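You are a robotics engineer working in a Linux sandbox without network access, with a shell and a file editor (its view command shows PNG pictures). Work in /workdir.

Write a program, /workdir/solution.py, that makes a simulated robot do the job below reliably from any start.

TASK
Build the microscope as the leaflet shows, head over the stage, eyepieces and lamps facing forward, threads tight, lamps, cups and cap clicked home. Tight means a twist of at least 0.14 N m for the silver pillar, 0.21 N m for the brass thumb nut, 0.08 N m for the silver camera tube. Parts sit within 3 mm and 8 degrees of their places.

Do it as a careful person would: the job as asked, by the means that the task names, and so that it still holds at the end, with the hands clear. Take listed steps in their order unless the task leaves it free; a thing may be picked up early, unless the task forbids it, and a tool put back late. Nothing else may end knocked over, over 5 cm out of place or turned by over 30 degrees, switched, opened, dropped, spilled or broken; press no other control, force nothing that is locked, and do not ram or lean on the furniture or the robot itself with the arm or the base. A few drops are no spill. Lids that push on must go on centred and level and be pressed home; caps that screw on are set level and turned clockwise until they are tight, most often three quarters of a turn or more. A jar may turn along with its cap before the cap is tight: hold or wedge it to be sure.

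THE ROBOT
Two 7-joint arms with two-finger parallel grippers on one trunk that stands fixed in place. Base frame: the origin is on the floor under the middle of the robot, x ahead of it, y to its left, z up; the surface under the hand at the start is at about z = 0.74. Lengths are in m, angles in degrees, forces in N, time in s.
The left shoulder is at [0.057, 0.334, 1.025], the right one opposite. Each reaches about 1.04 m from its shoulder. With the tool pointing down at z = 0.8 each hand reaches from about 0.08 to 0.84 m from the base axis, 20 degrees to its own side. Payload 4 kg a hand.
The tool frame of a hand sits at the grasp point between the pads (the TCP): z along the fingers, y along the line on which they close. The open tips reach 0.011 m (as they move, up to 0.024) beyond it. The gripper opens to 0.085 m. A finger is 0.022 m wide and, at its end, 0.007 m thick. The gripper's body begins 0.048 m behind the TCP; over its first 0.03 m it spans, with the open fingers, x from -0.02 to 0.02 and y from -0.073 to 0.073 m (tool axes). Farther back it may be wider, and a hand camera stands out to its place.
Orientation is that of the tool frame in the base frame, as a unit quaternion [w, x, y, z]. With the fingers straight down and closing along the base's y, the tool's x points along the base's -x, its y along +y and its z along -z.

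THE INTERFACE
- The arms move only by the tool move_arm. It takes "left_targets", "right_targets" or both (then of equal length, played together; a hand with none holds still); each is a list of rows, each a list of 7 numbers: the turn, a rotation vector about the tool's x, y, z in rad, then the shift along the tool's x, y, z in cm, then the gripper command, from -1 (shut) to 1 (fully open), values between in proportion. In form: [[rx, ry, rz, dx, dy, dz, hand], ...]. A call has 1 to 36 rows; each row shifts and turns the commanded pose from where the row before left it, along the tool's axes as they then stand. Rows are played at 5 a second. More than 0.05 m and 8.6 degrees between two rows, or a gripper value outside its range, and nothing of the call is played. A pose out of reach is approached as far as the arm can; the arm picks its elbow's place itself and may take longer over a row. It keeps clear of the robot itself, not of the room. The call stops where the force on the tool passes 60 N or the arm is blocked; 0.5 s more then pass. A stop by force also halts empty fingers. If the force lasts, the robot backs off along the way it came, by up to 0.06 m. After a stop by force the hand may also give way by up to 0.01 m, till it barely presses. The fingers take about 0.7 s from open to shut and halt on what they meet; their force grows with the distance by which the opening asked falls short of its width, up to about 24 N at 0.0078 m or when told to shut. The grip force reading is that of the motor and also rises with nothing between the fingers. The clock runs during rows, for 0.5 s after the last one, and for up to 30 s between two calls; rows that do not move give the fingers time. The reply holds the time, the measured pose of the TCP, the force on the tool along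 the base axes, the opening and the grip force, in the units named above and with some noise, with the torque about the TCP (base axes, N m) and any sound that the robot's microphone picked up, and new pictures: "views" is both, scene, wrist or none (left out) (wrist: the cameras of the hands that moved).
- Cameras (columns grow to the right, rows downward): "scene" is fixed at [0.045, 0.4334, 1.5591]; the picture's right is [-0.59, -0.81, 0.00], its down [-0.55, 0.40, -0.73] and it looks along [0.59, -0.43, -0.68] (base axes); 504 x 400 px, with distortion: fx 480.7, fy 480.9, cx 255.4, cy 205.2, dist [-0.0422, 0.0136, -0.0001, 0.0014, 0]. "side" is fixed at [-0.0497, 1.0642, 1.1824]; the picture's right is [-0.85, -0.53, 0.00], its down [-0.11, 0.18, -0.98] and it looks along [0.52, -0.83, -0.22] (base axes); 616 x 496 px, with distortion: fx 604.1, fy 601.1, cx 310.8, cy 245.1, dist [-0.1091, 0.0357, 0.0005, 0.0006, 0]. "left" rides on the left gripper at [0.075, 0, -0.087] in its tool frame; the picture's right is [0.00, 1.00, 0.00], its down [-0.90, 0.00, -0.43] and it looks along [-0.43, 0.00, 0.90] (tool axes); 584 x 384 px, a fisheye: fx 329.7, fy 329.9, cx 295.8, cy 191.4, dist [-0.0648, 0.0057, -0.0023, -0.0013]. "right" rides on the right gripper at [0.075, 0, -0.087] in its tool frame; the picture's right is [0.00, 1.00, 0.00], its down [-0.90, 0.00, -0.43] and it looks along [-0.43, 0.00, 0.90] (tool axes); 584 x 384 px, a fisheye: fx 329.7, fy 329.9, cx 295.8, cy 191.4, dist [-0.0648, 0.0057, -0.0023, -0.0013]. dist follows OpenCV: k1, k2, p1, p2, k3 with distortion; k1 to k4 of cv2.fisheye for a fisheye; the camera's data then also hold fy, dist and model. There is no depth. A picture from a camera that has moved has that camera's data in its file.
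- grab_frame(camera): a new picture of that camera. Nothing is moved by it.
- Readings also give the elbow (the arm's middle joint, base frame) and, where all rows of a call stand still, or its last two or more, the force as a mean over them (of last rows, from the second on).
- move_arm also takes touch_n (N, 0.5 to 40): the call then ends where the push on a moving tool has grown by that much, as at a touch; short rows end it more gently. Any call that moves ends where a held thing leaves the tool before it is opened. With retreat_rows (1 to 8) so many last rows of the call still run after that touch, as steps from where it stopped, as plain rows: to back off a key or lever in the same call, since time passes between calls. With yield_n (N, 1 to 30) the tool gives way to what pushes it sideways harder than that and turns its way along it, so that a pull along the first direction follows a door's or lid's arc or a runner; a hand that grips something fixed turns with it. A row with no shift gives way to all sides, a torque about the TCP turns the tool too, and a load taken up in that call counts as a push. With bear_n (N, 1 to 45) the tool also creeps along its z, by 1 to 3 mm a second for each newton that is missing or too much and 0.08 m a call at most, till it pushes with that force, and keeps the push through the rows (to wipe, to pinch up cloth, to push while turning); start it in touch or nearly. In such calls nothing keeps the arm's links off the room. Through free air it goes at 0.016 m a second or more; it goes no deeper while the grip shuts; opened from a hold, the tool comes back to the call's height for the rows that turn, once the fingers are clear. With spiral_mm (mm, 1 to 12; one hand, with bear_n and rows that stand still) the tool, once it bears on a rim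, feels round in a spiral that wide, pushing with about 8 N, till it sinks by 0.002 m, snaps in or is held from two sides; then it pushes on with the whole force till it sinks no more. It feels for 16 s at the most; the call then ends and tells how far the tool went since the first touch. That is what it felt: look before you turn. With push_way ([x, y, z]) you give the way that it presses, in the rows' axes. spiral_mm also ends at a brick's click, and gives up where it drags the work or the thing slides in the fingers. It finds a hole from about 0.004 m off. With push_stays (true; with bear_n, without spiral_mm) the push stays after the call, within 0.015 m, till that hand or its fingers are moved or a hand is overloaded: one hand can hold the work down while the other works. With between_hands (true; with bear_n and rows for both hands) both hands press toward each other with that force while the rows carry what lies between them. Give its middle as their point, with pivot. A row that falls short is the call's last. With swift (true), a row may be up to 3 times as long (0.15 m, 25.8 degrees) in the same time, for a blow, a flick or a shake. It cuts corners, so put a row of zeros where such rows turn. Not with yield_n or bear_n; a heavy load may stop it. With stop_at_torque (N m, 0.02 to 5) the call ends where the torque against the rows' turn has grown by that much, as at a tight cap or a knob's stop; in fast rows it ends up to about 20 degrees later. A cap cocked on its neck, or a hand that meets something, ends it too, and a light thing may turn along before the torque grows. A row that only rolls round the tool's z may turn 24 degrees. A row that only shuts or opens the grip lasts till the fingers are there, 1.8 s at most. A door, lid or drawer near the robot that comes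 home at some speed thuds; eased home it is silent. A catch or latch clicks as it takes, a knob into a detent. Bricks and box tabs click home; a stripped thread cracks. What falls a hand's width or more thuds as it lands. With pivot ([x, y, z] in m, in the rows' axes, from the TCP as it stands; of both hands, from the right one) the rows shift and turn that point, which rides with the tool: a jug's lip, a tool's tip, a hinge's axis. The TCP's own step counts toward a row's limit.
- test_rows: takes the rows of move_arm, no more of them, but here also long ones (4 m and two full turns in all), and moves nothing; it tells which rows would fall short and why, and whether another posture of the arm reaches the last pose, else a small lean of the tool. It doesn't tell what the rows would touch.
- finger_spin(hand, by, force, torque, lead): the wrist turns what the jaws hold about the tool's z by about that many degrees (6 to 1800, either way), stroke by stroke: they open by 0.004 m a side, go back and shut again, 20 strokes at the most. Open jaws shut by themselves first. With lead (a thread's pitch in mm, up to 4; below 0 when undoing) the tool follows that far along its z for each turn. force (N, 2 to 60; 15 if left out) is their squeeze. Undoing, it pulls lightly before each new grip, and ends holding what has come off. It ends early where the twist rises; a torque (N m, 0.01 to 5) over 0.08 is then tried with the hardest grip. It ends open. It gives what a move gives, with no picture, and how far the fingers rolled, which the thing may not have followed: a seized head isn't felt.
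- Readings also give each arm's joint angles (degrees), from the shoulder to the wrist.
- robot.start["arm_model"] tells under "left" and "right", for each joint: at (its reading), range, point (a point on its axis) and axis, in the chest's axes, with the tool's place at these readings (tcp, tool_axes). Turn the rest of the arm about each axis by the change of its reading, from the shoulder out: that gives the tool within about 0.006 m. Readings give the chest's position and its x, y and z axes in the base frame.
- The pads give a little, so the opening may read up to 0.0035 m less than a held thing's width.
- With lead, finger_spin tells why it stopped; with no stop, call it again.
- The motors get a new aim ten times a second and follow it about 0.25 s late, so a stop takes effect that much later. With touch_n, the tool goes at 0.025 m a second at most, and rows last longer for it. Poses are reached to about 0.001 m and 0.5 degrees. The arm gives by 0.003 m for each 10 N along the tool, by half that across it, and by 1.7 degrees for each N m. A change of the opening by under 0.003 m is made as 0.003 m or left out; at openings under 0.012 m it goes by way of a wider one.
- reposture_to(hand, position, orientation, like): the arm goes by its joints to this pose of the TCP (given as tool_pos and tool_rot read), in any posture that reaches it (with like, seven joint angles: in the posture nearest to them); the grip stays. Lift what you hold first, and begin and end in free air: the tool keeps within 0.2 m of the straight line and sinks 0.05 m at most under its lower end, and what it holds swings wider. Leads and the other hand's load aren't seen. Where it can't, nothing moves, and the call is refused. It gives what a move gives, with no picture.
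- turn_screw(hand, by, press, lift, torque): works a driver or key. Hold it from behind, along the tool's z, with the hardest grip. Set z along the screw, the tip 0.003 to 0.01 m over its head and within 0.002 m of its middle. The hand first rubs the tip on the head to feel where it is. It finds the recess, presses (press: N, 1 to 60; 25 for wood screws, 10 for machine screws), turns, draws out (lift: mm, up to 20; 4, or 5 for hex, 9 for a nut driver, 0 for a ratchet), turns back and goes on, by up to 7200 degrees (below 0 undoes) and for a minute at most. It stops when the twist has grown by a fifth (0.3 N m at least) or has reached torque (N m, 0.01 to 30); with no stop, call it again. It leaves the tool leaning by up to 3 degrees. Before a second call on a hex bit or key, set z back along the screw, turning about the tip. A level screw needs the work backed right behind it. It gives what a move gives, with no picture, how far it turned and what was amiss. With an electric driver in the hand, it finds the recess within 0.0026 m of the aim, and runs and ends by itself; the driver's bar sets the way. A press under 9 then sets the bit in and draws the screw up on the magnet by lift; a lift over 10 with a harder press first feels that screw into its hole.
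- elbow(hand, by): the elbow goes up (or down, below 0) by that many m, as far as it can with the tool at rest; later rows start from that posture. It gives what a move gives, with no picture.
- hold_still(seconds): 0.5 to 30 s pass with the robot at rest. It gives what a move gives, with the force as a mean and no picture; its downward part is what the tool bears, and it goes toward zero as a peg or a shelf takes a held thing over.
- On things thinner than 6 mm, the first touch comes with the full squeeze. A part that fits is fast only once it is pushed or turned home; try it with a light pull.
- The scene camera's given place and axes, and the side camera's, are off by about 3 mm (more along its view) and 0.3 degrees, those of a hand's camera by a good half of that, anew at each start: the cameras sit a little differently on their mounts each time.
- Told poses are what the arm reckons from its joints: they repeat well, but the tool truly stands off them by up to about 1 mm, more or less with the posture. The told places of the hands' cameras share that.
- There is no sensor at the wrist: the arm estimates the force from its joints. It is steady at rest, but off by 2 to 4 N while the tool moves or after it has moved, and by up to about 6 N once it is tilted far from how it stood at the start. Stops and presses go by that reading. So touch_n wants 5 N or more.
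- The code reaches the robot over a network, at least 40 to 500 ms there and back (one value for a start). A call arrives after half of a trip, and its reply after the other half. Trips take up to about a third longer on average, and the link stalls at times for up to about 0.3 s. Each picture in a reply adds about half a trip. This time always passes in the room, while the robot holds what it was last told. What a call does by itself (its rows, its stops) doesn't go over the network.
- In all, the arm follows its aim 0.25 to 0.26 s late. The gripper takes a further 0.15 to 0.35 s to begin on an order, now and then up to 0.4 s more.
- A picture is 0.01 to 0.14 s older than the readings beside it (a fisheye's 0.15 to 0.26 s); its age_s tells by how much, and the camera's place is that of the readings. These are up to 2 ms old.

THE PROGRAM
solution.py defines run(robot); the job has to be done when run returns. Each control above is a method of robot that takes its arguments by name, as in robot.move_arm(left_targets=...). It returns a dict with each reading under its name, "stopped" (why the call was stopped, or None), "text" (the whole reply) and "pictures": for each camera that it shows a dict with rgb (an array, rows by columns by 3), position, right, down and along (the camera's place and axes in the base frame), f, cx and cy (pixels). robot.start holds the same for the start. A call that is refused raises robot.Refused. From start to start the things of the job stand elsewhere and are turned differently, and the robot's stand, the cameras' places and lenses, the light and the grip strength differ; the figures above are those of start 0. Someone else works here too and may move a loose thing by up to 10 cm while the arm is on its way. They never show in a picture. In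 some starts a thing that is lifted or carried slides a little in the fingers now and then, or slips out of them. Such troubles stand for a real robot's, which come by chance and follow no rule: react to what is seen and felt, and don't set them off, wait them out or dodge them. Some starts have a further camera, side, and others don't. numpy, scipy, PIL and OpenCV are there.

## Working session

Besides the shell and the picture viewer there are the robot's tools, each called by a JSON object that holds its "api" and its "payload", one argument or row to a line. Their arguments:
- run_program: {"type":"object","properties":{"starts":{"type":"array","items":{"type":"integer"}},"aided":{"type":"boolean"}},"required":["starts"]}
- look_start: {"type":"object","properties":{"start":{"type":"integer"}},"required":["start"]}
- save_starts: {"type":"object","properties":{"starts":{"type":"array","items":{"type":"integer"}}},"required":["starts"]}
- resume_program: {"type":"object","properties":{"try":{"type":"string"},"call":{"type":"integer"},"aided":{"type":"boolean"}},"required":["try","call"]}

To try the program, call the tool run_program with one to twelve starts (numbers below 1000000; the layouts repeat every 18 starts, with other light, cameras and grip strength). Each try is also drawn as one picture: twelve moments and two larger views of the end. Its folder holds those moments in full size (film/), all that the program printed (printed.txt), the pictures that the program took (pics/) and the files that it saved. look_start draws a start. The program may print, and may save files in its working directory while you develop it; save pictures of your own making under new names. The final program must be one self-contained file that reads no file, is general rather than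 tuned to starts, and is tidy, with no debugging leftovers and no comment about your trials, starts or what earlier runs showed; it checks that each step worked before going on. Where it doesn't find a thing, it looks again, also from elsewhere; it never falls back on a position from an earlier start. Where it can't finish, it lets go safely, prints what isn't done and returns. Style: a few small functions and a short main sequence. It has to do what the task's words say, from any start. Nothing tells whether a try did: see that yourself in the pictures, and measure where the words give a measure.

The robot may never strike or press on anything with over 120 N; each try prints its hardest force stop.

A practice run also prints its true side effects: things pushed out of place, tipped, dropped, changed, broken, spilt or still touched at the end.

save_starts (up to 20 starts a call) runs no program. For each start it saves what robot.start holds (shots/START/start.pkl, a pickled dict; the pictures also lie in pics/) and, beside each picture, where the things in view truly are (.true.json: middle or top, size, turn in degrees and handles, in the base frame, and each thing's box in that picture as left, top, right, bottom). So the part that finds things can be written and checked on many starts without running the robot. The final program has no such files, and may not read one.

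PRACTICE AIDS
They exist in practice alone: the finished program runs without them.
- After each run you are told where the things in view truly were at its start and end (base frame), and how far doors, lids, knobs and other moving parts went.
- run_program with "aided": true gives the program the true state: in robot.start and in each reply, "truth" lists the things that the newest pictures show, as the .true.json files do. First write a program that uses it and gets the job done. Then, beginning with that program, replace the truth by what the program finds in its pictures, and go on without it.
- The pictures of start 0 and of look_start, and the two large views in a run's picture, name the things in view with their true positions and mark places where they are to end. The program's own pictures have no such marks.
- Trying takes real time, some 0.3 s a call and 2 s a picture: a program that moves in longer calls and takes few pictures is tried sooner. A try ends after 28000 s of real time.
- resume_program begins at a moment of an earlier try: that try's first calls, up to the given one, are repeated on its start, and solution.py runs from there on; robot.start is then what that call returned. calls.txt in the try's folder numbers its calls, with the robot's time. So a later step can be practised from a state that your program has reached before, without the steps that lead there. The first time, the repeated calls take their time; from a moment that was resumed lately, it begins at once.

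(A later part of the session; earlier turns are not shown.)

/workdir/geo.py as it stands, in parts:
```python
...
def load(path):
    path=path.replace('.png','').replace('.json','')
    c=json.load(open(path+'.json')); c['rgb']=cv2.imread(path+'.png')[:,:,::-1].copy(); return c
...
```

View /tmp/ends0.png

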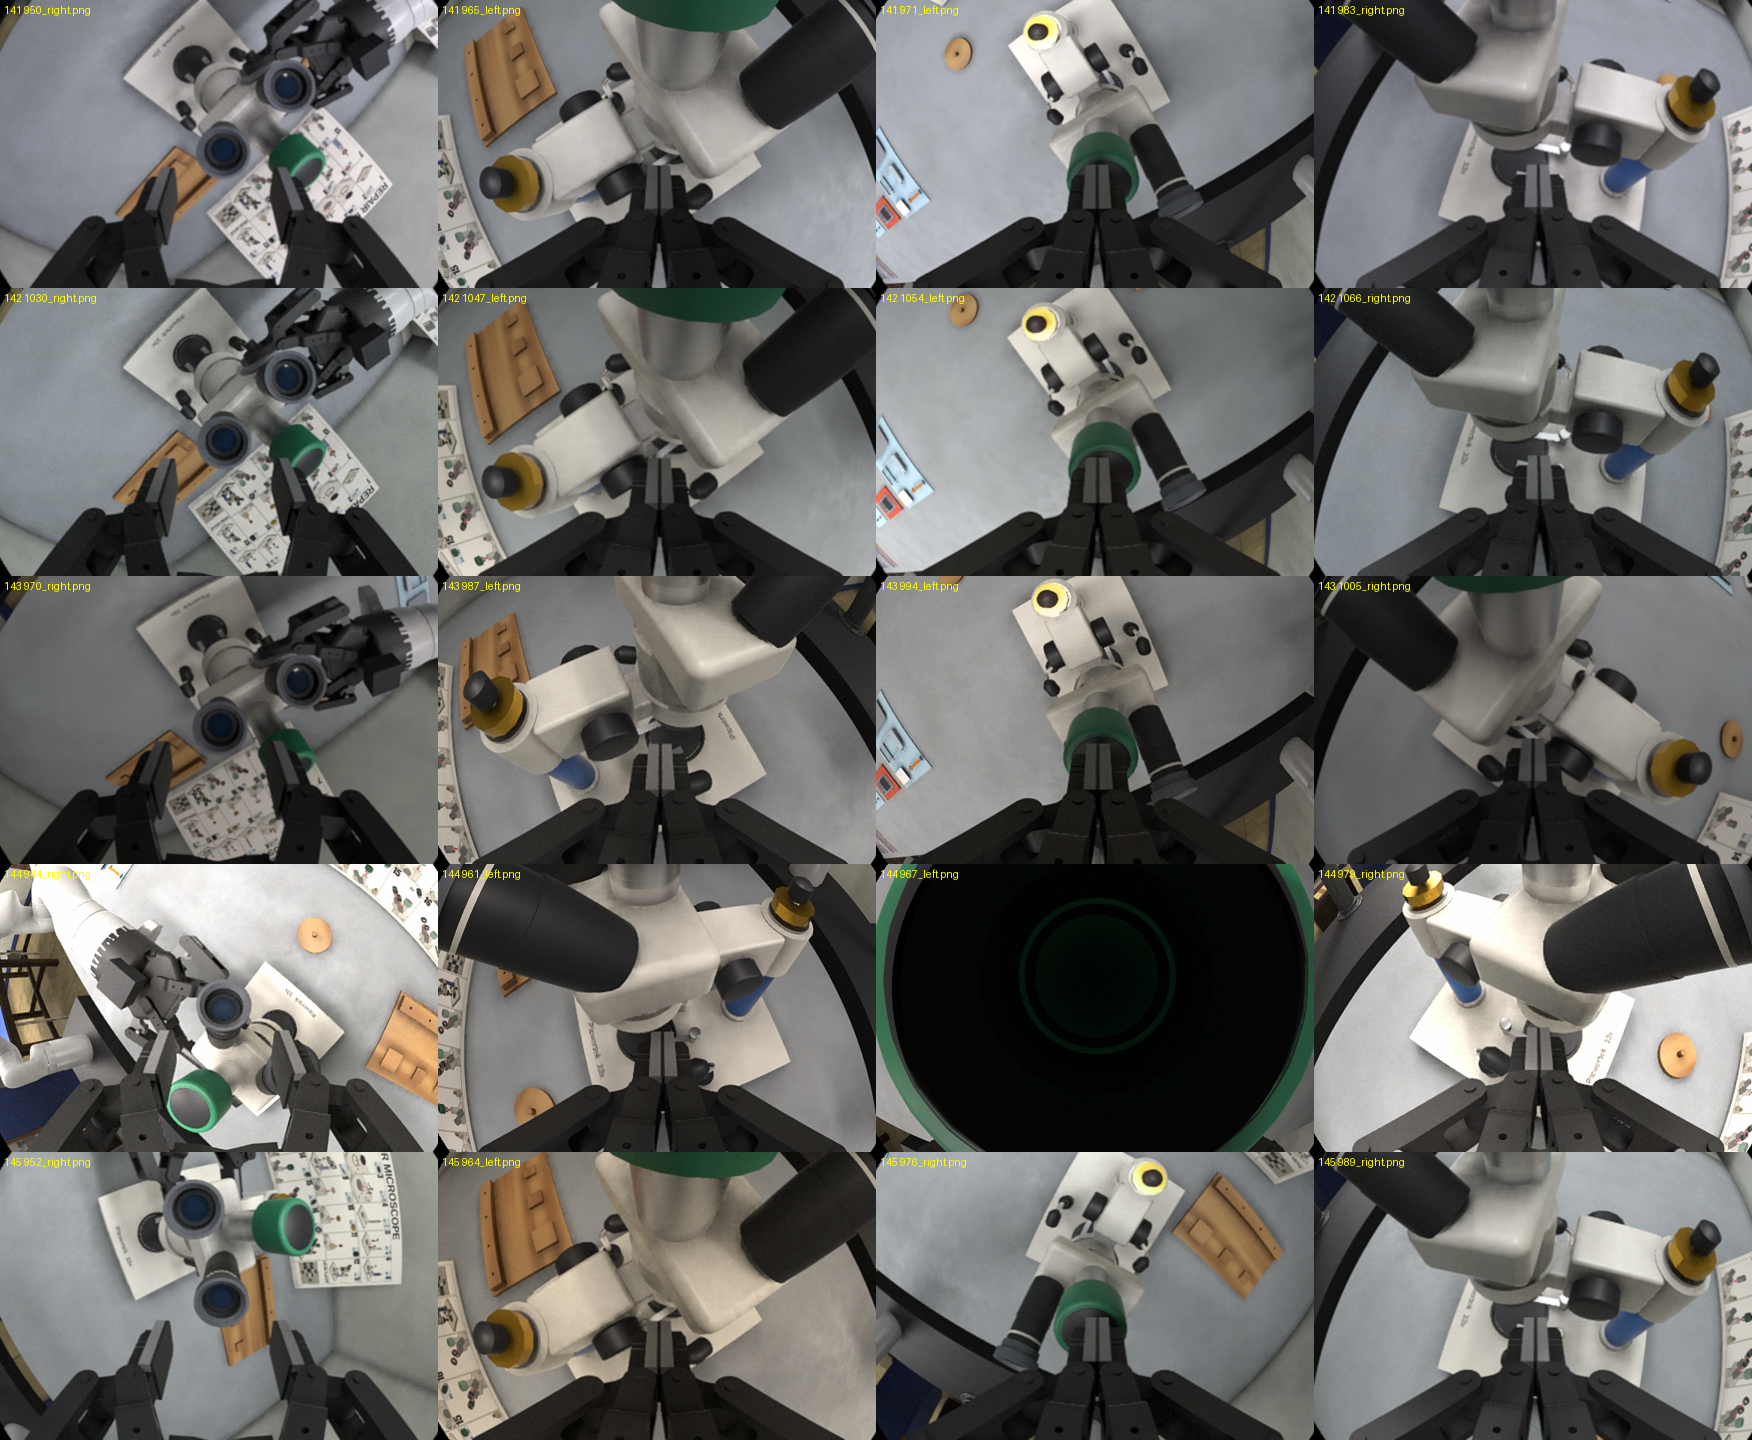

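View /tmp/ends1.png

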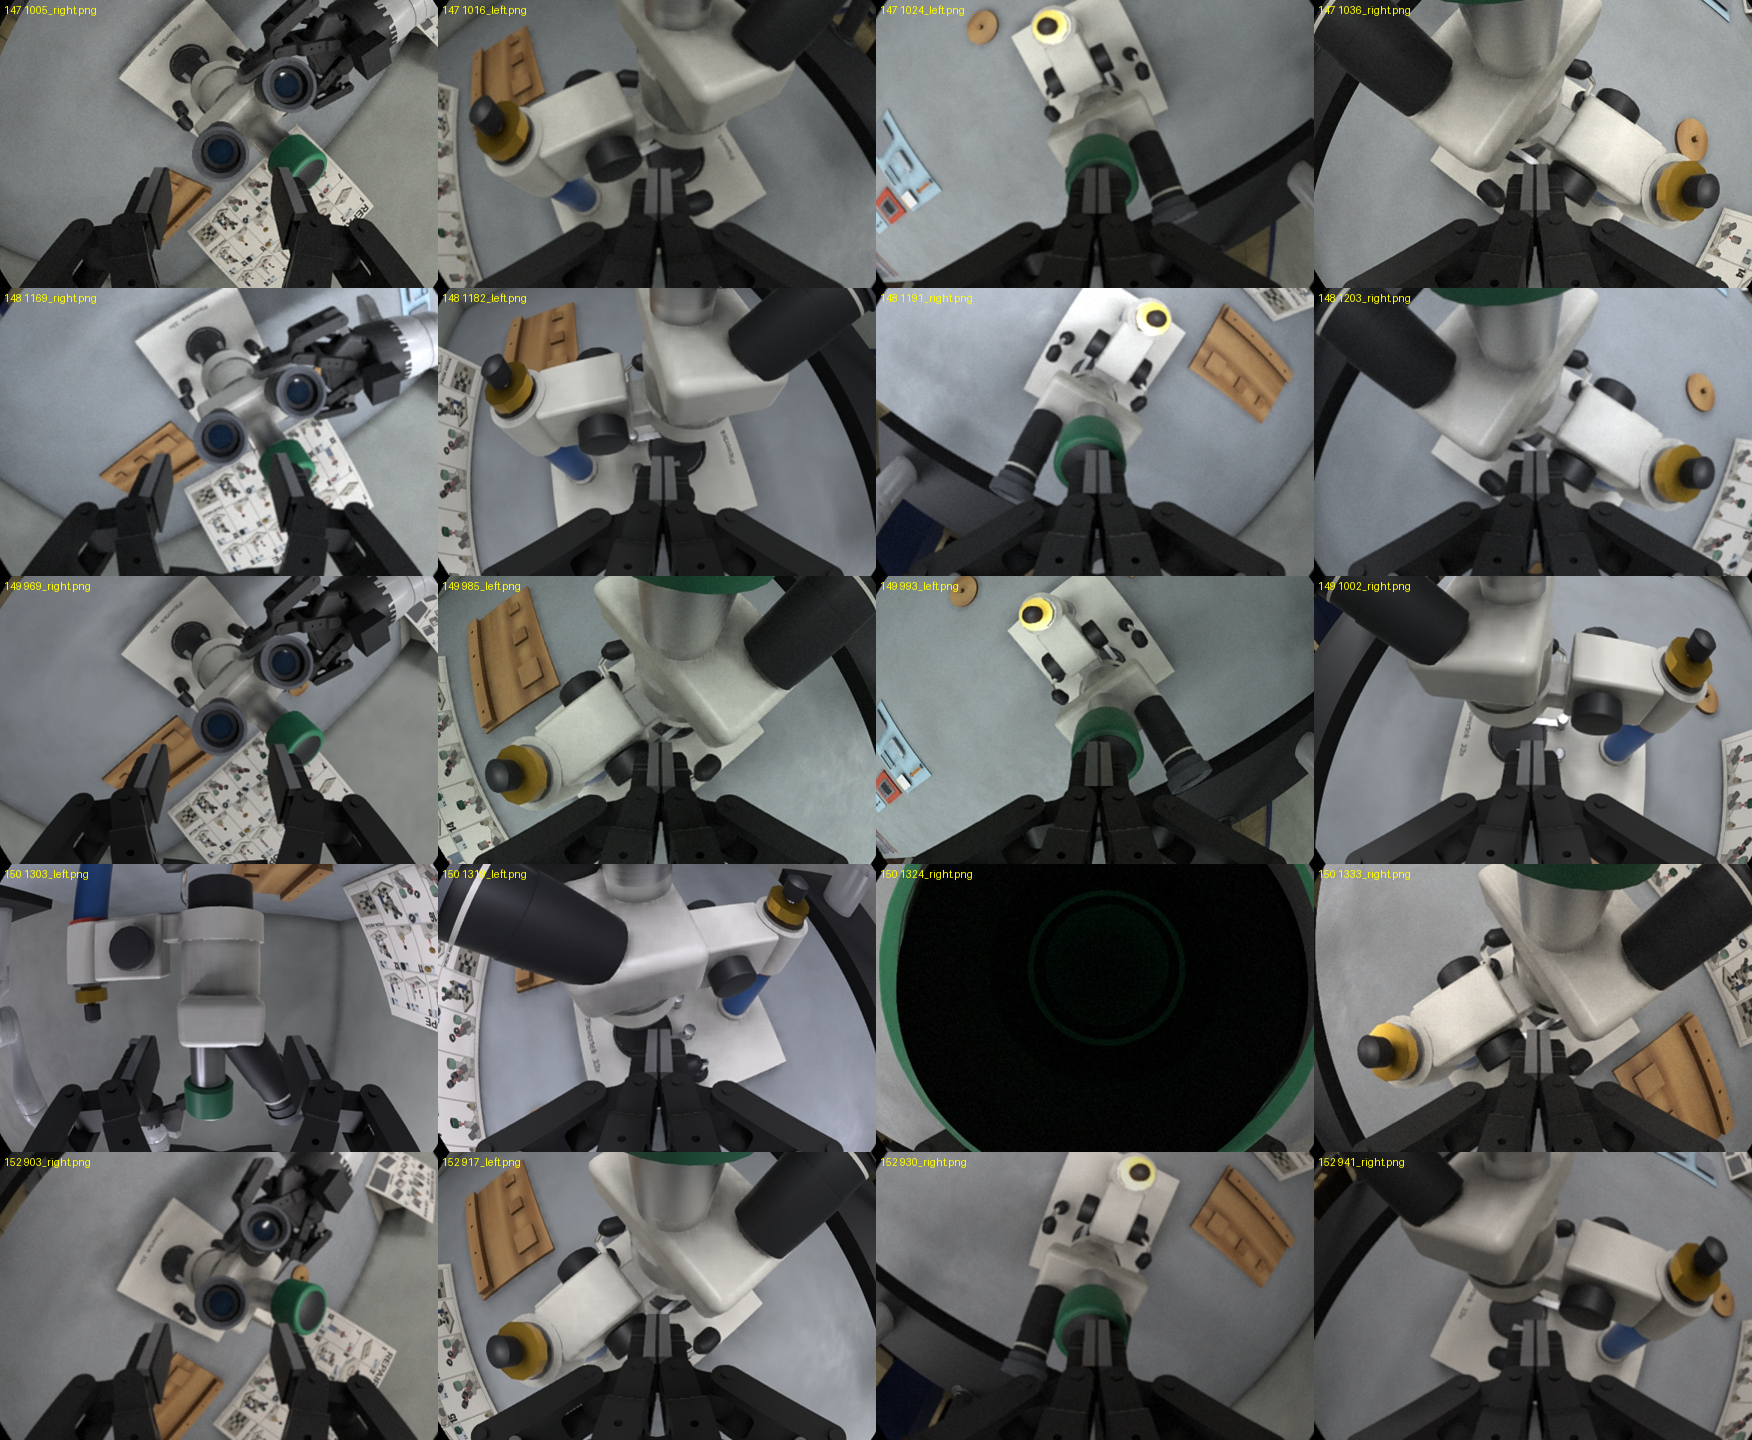

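```bash
cd /workdir && cat runs/031_start144/pics/967_left.json; echo; cat runs/031_start150/pics/1324_right.json; echo; sed -n '/^ *96[2-9]\b/p;/^ *97[0-2]\b/p' runs/031_start144/calls.txt | cut -c1-260; echo; sed -n '/^ *13\(19\|2[0-8]\)\b/p' runs/031_start150/calls.txt | cut -c1-260; grep -n "def last_check\|def final\|def check" solution.py
```

```text
{"position": [0.5266, -0.0316, 1.0525], "right": [-0.0036, -1.0, -0.0045], "down": [-0.9957, 0.0032, 0.0927], "along": [-0.0927, 0.0048, -0.9957], "f": 329.7, "cx": 295.8, "cy": 191.4, "fy": 329.9, "dist": [-0.0648, 0.0057, -0.0023, -0.0013], "model": "fisheye", "age_s": 0.194}
{"position": [0.5787, -0.134, 1.0516], "right": [-0.0084, -1.0, 0.0015], "down": [-0.9954, 0.0085, 0.0958], "along": [-0.0958, -0.0007, -0.9955], "f": 329.7, "cx": 295.8, "cy": 191.4, "fy": 329.9, "dist": [-0.0648, 0.0057, -0.0023, -0.0013], "model": "fisheye", "age_s": 0.169}

1782:def check(bench, pictures, part, heights=(0,)):
```

```bash
cd /workdir && tail -n 150 solution.py
```

```text
    part = seat.part
    grips = RING_HOLDS if part.kind == "focus arm" else GRIPS[part.kind]
    plan = grasp(bench, part, lambda: plan_grip(bench, part, grips, seat.pose(0, turn)[None]))
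    arm = must(plan, f"turn the {part.kind}").arm
    now = yaw_of(seat.offset())
    arm.play([seat.pose(0, way) @ plan.grip.T for way in np.linspace(now, turn, 2 + int(abs(turn - now)))[1:]])
    part.put(seat.pose(0, turn), seat.bearer)
    arm.go(part.T @ plan.grip.T, 0.002, exact=True)
    release(arm)
    check(bench, [bench.look(arm)], part)


def align(bench, seat, play=4.0):
    """Turns a clip or a lamp in its socket until it faces forward."""
    for _ in range(8):
        now = yaw_of(seat.offset())
        if abs(now) < play:
            return
        swivel(bench, seat, now - np.clip(now, -45, 45))
    raise Trouble(f"the {seat.part.kind} does not face forward")


def centre_ring(bench, seat):
    """Swings the clamped focus arm over the stage: only clockwise, since the other way loosens the nut."""
    check(bench, close_look(bench, apply(seat.part.T, [0.08, 0, 0.02]), bench.arms), seat.part)
    for _ in range(4):
        if yaw_of(seat.offset()) < -1.2:
            swivel(bench, seat, 12)
            break
        if yaw_of(seat.offset()) < 0.7:
            return
        swivel(bench, seat, 0)
    raise Trouble("the focus arm is not clamped over the stage")


def build_in(bench, seats, seat):
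    """One step of the leaflet, from wherever an earlier attempt has left it."""
    part = seat.part
    if not bench.one("pillar").built_in:
        draw_near(bench, 0.005)
    if part.parent is None and gap(part.T, seat.pose(seat.above)) < 0.003 + seat.above * MM:
        part.put(seat.pose(seat.above * (not seat.drops), yaw_of(seat.offset())), seat.bearer)
        part.built_in = not seat.clicks
    for _ in range(6):
        if seat.steady:
            steady(bench)
        if part.built_in:
            break
        if take(bench, seat):
            put_on(bench, seat)
        else:
            sequel = step_cost(bench, seat)
            let_go_of_head(bench)
            if not set_aside(bench, part, sequel):
                make_room(bench, part)
    if not part.built_in:
        raise Trouble(f"no hand can bring the {part.kind} to its place")
    if seat.lead:
        tighten(bench, seat)
    if part.kind in ("clip", "lamp"):
        align(bench, seat)
    if part.kind == "nut":
        centre_ring(bench, next(seat for seat in seats if seat.part.kind == "focus arm"))


def inspect(bench, seats):
    """Looks the microscope over from several sides, and puts right what has been turned or pushed out of line."""
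    base, head = bench.one("base"), bench.one("head")
    for _ in range(3):
        let_go_of_head(bench)
        pictures = look_around(bench, apply(base.T, [0.02, 0, 0.11]))
        for _ in range(2):
            sight(bench, pictures, head)
        off = inv(base.T @ OVER_THE_STAGE) @ head.T
        if norm(off[:2, 3]) < 0.002 and abs(yaw_of(off)) < 4:
            break
        steady(bench)
    else:
        raise Trouble("the head does not stay over the stage")
    for seat in seats:
        if seat.part.kind == "lamp":
            check(bench, pictures, seat.part)
            align(bench, seat, 6.5)


# ---------------------------------------------------------------- the job

ATTEMPTS, PATIENCE = 8, 2000  # for each step: so many tries, and so many seconds of effort


def empty_hands(bench):
    """Puts what a hand still holds back where it came from, lets go of all else, and takes the hands away."""
    for arm in sorted(bench.arms, key=lambda arm: bool(bench.riding(arm))):
        arm.call("hold_still", seconds=1)
        held = next((part for part in bench.parts if part.parent is arm), None)
        if held and not arm.has_lost_hold():
            set_down(bench, held, held.likely[0])
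        elif gap(arm.T, arm.rest) > 0.01:
            if held:
                first, last = (np.r_[(T @ held.place)[:2, 3], TABLE] for T in (arm.last_hold, arm.T))
                held.trail = list(np.linspace(first, last, 2 + int(norm(last - first) / 0.25))[1:])
                held.put(pose(*first), None)
                held.in_doubt = True
            release(arm)
        travel(bench, arm, arm.rest)


def insist(bench, action, *arguments):
    """Tries an action several times; after a mishap it empties the hands and looks for what may have moved."""
    bench.deadline = bench.effort() + PATIENCE
    for arm in bench.arms:
        arm.dead_ends = []
    for attempt in range(ATTEMPTS):
        try:
            if attempt:
                empty_hands(bench)
                for part in bench.parts:
                    if part.in_doubt:
                        find_again(bench, part)
            return action(bench, *arguments)
        except (Trouble, ValueError) as trouble:
            if attempt == ATTEMPTS - 1 or bench.effort() > bench.deadline:
                raise
            print(f"Trying again: {trouble}.")


def withdraw(bench):
    for arm in bench.arms:
        travel(bench, arm, arm.rest)


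def run(robot):
    bench, to_do = Bench(robot), ["finding the parts"]
    try:
        insist(bench, survey)
        seats = leaflet(bench)
        to_do = [f"fitting the {seat.part.kind}" for seat in seats] + ["the last check"]
        insist(bench, draw_near)
        insist(bench, lay_out, seats)
        for seat in seats:
            insist(bench, build_in, seats, seat)
            to_do.pop(0)
        insist(bench, inspect, seats)
        print("The microscope is built.")
    except Exception as trouble:
        print(f"Stopped: {trouble}. Not done: {', '.join(to_do)}.")
        with contextlib.suppress(Trouble):
            empty_hands(bench)
    with contextlib.suppress(Trouble):
        insist(bench, withdraw)
```

```bash
cd /workdir && python3 - <<'E'
from PIL import Image, ImageDraw
import glob
fs=sorted(glob.glob('runs/031_start150/pics/*.png'), key=lambda f:int(f.split('/')[-1].split('_')[0]))[-10:-4]
W,H=584,384
M=Image.new('RGB',(W*3,H*2))
for c,f in enumerate(fs):
    im=Image.open(f).convert('RGB').resize((W,H))
    ImageDraw.Draw(im).text((4,4),f.split("/")[-1],fill=(255,255,0))
    M.paste(im,((c%3)*W,(c//3)*H))
M.save('/tmp/e150.png')
E
```

```text
(no output)
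```

View /tmp/e150.png

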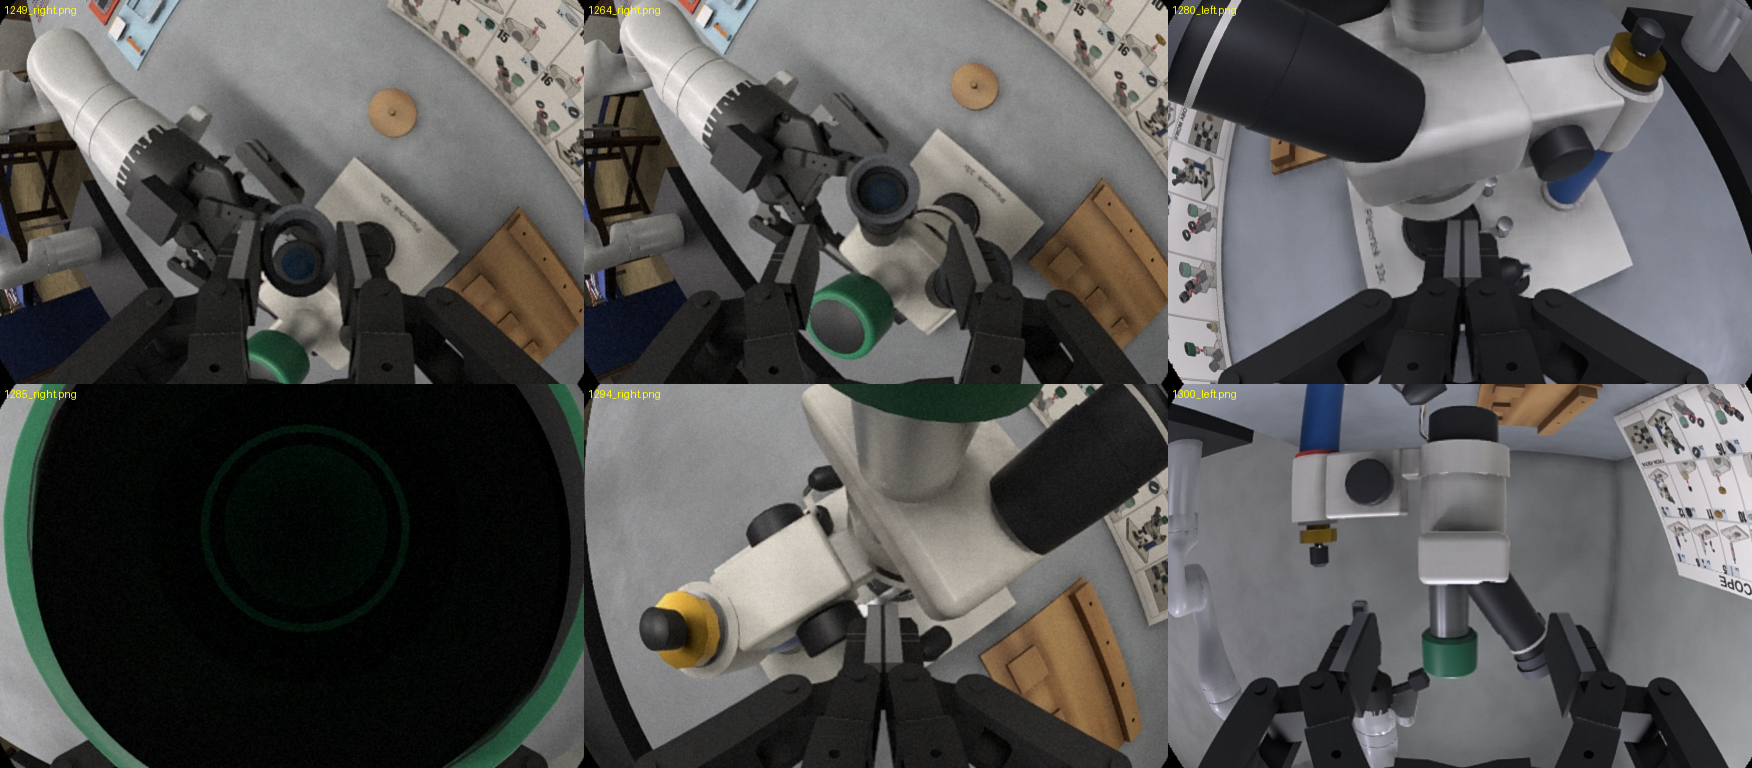

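```bash
cd /workdir && grep -n '"camera"' solution.py | head -12; python3 - <<'E'
import json,glob
for f in sorted(glob.glob('shots/*/pics/*.true.json'))[:40]:
    t=json.load(open(f))
    L=t if isinstance(t,list) else t.get('things',t)
    hit=[x for x in (L if isinstance(L,list) else L.values()) if 'green' in json.dumps(x)]
    if hit: print(hit[0]); break
E
cmp solution.py v/final_031.py && echo "tested file unchanged"
```

```text
302:    "camera": [Round(STEEL, 0, 19, 11.3), Round(GREEN, 19, 23, 14, 21.8), Round(GREEN, 23, 52, 21.8),
923:    "camera": pinch((0, 0, 39), 43.6, 11, ANY_TILT),
934:             "camera": (23, 52, 43.6), "eyepiece": (20, 44, 28.8), "cup": (0, 15.7, 36)}
935:ROUND = {"plate", "pillar", "sleeve", "ring", "washer", "nut", "cap", "tube", "camera", "eyepiece", "cup"}
1141:KIT = ["head", "focus arm", "foot", "sleeve", "camera", "nut", "eyepiece", "eyepiece", "cup", "cup", "tube", "cap"]
1630:        Seat(one("camera"), head, at(-11, 0, 146.5), 20, steady=True),
{'name': 'green eyepiece camera', 'centre': [0.5, -0.282, 0.766], 'size': [0.044, 0.044, 0.052], 'yaw': 91.0, 'tilt': 0, 'foot_top_z': [0.74, 0.792], 'box': [-40, 125, -14, 159]}
tested file unchanged
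```

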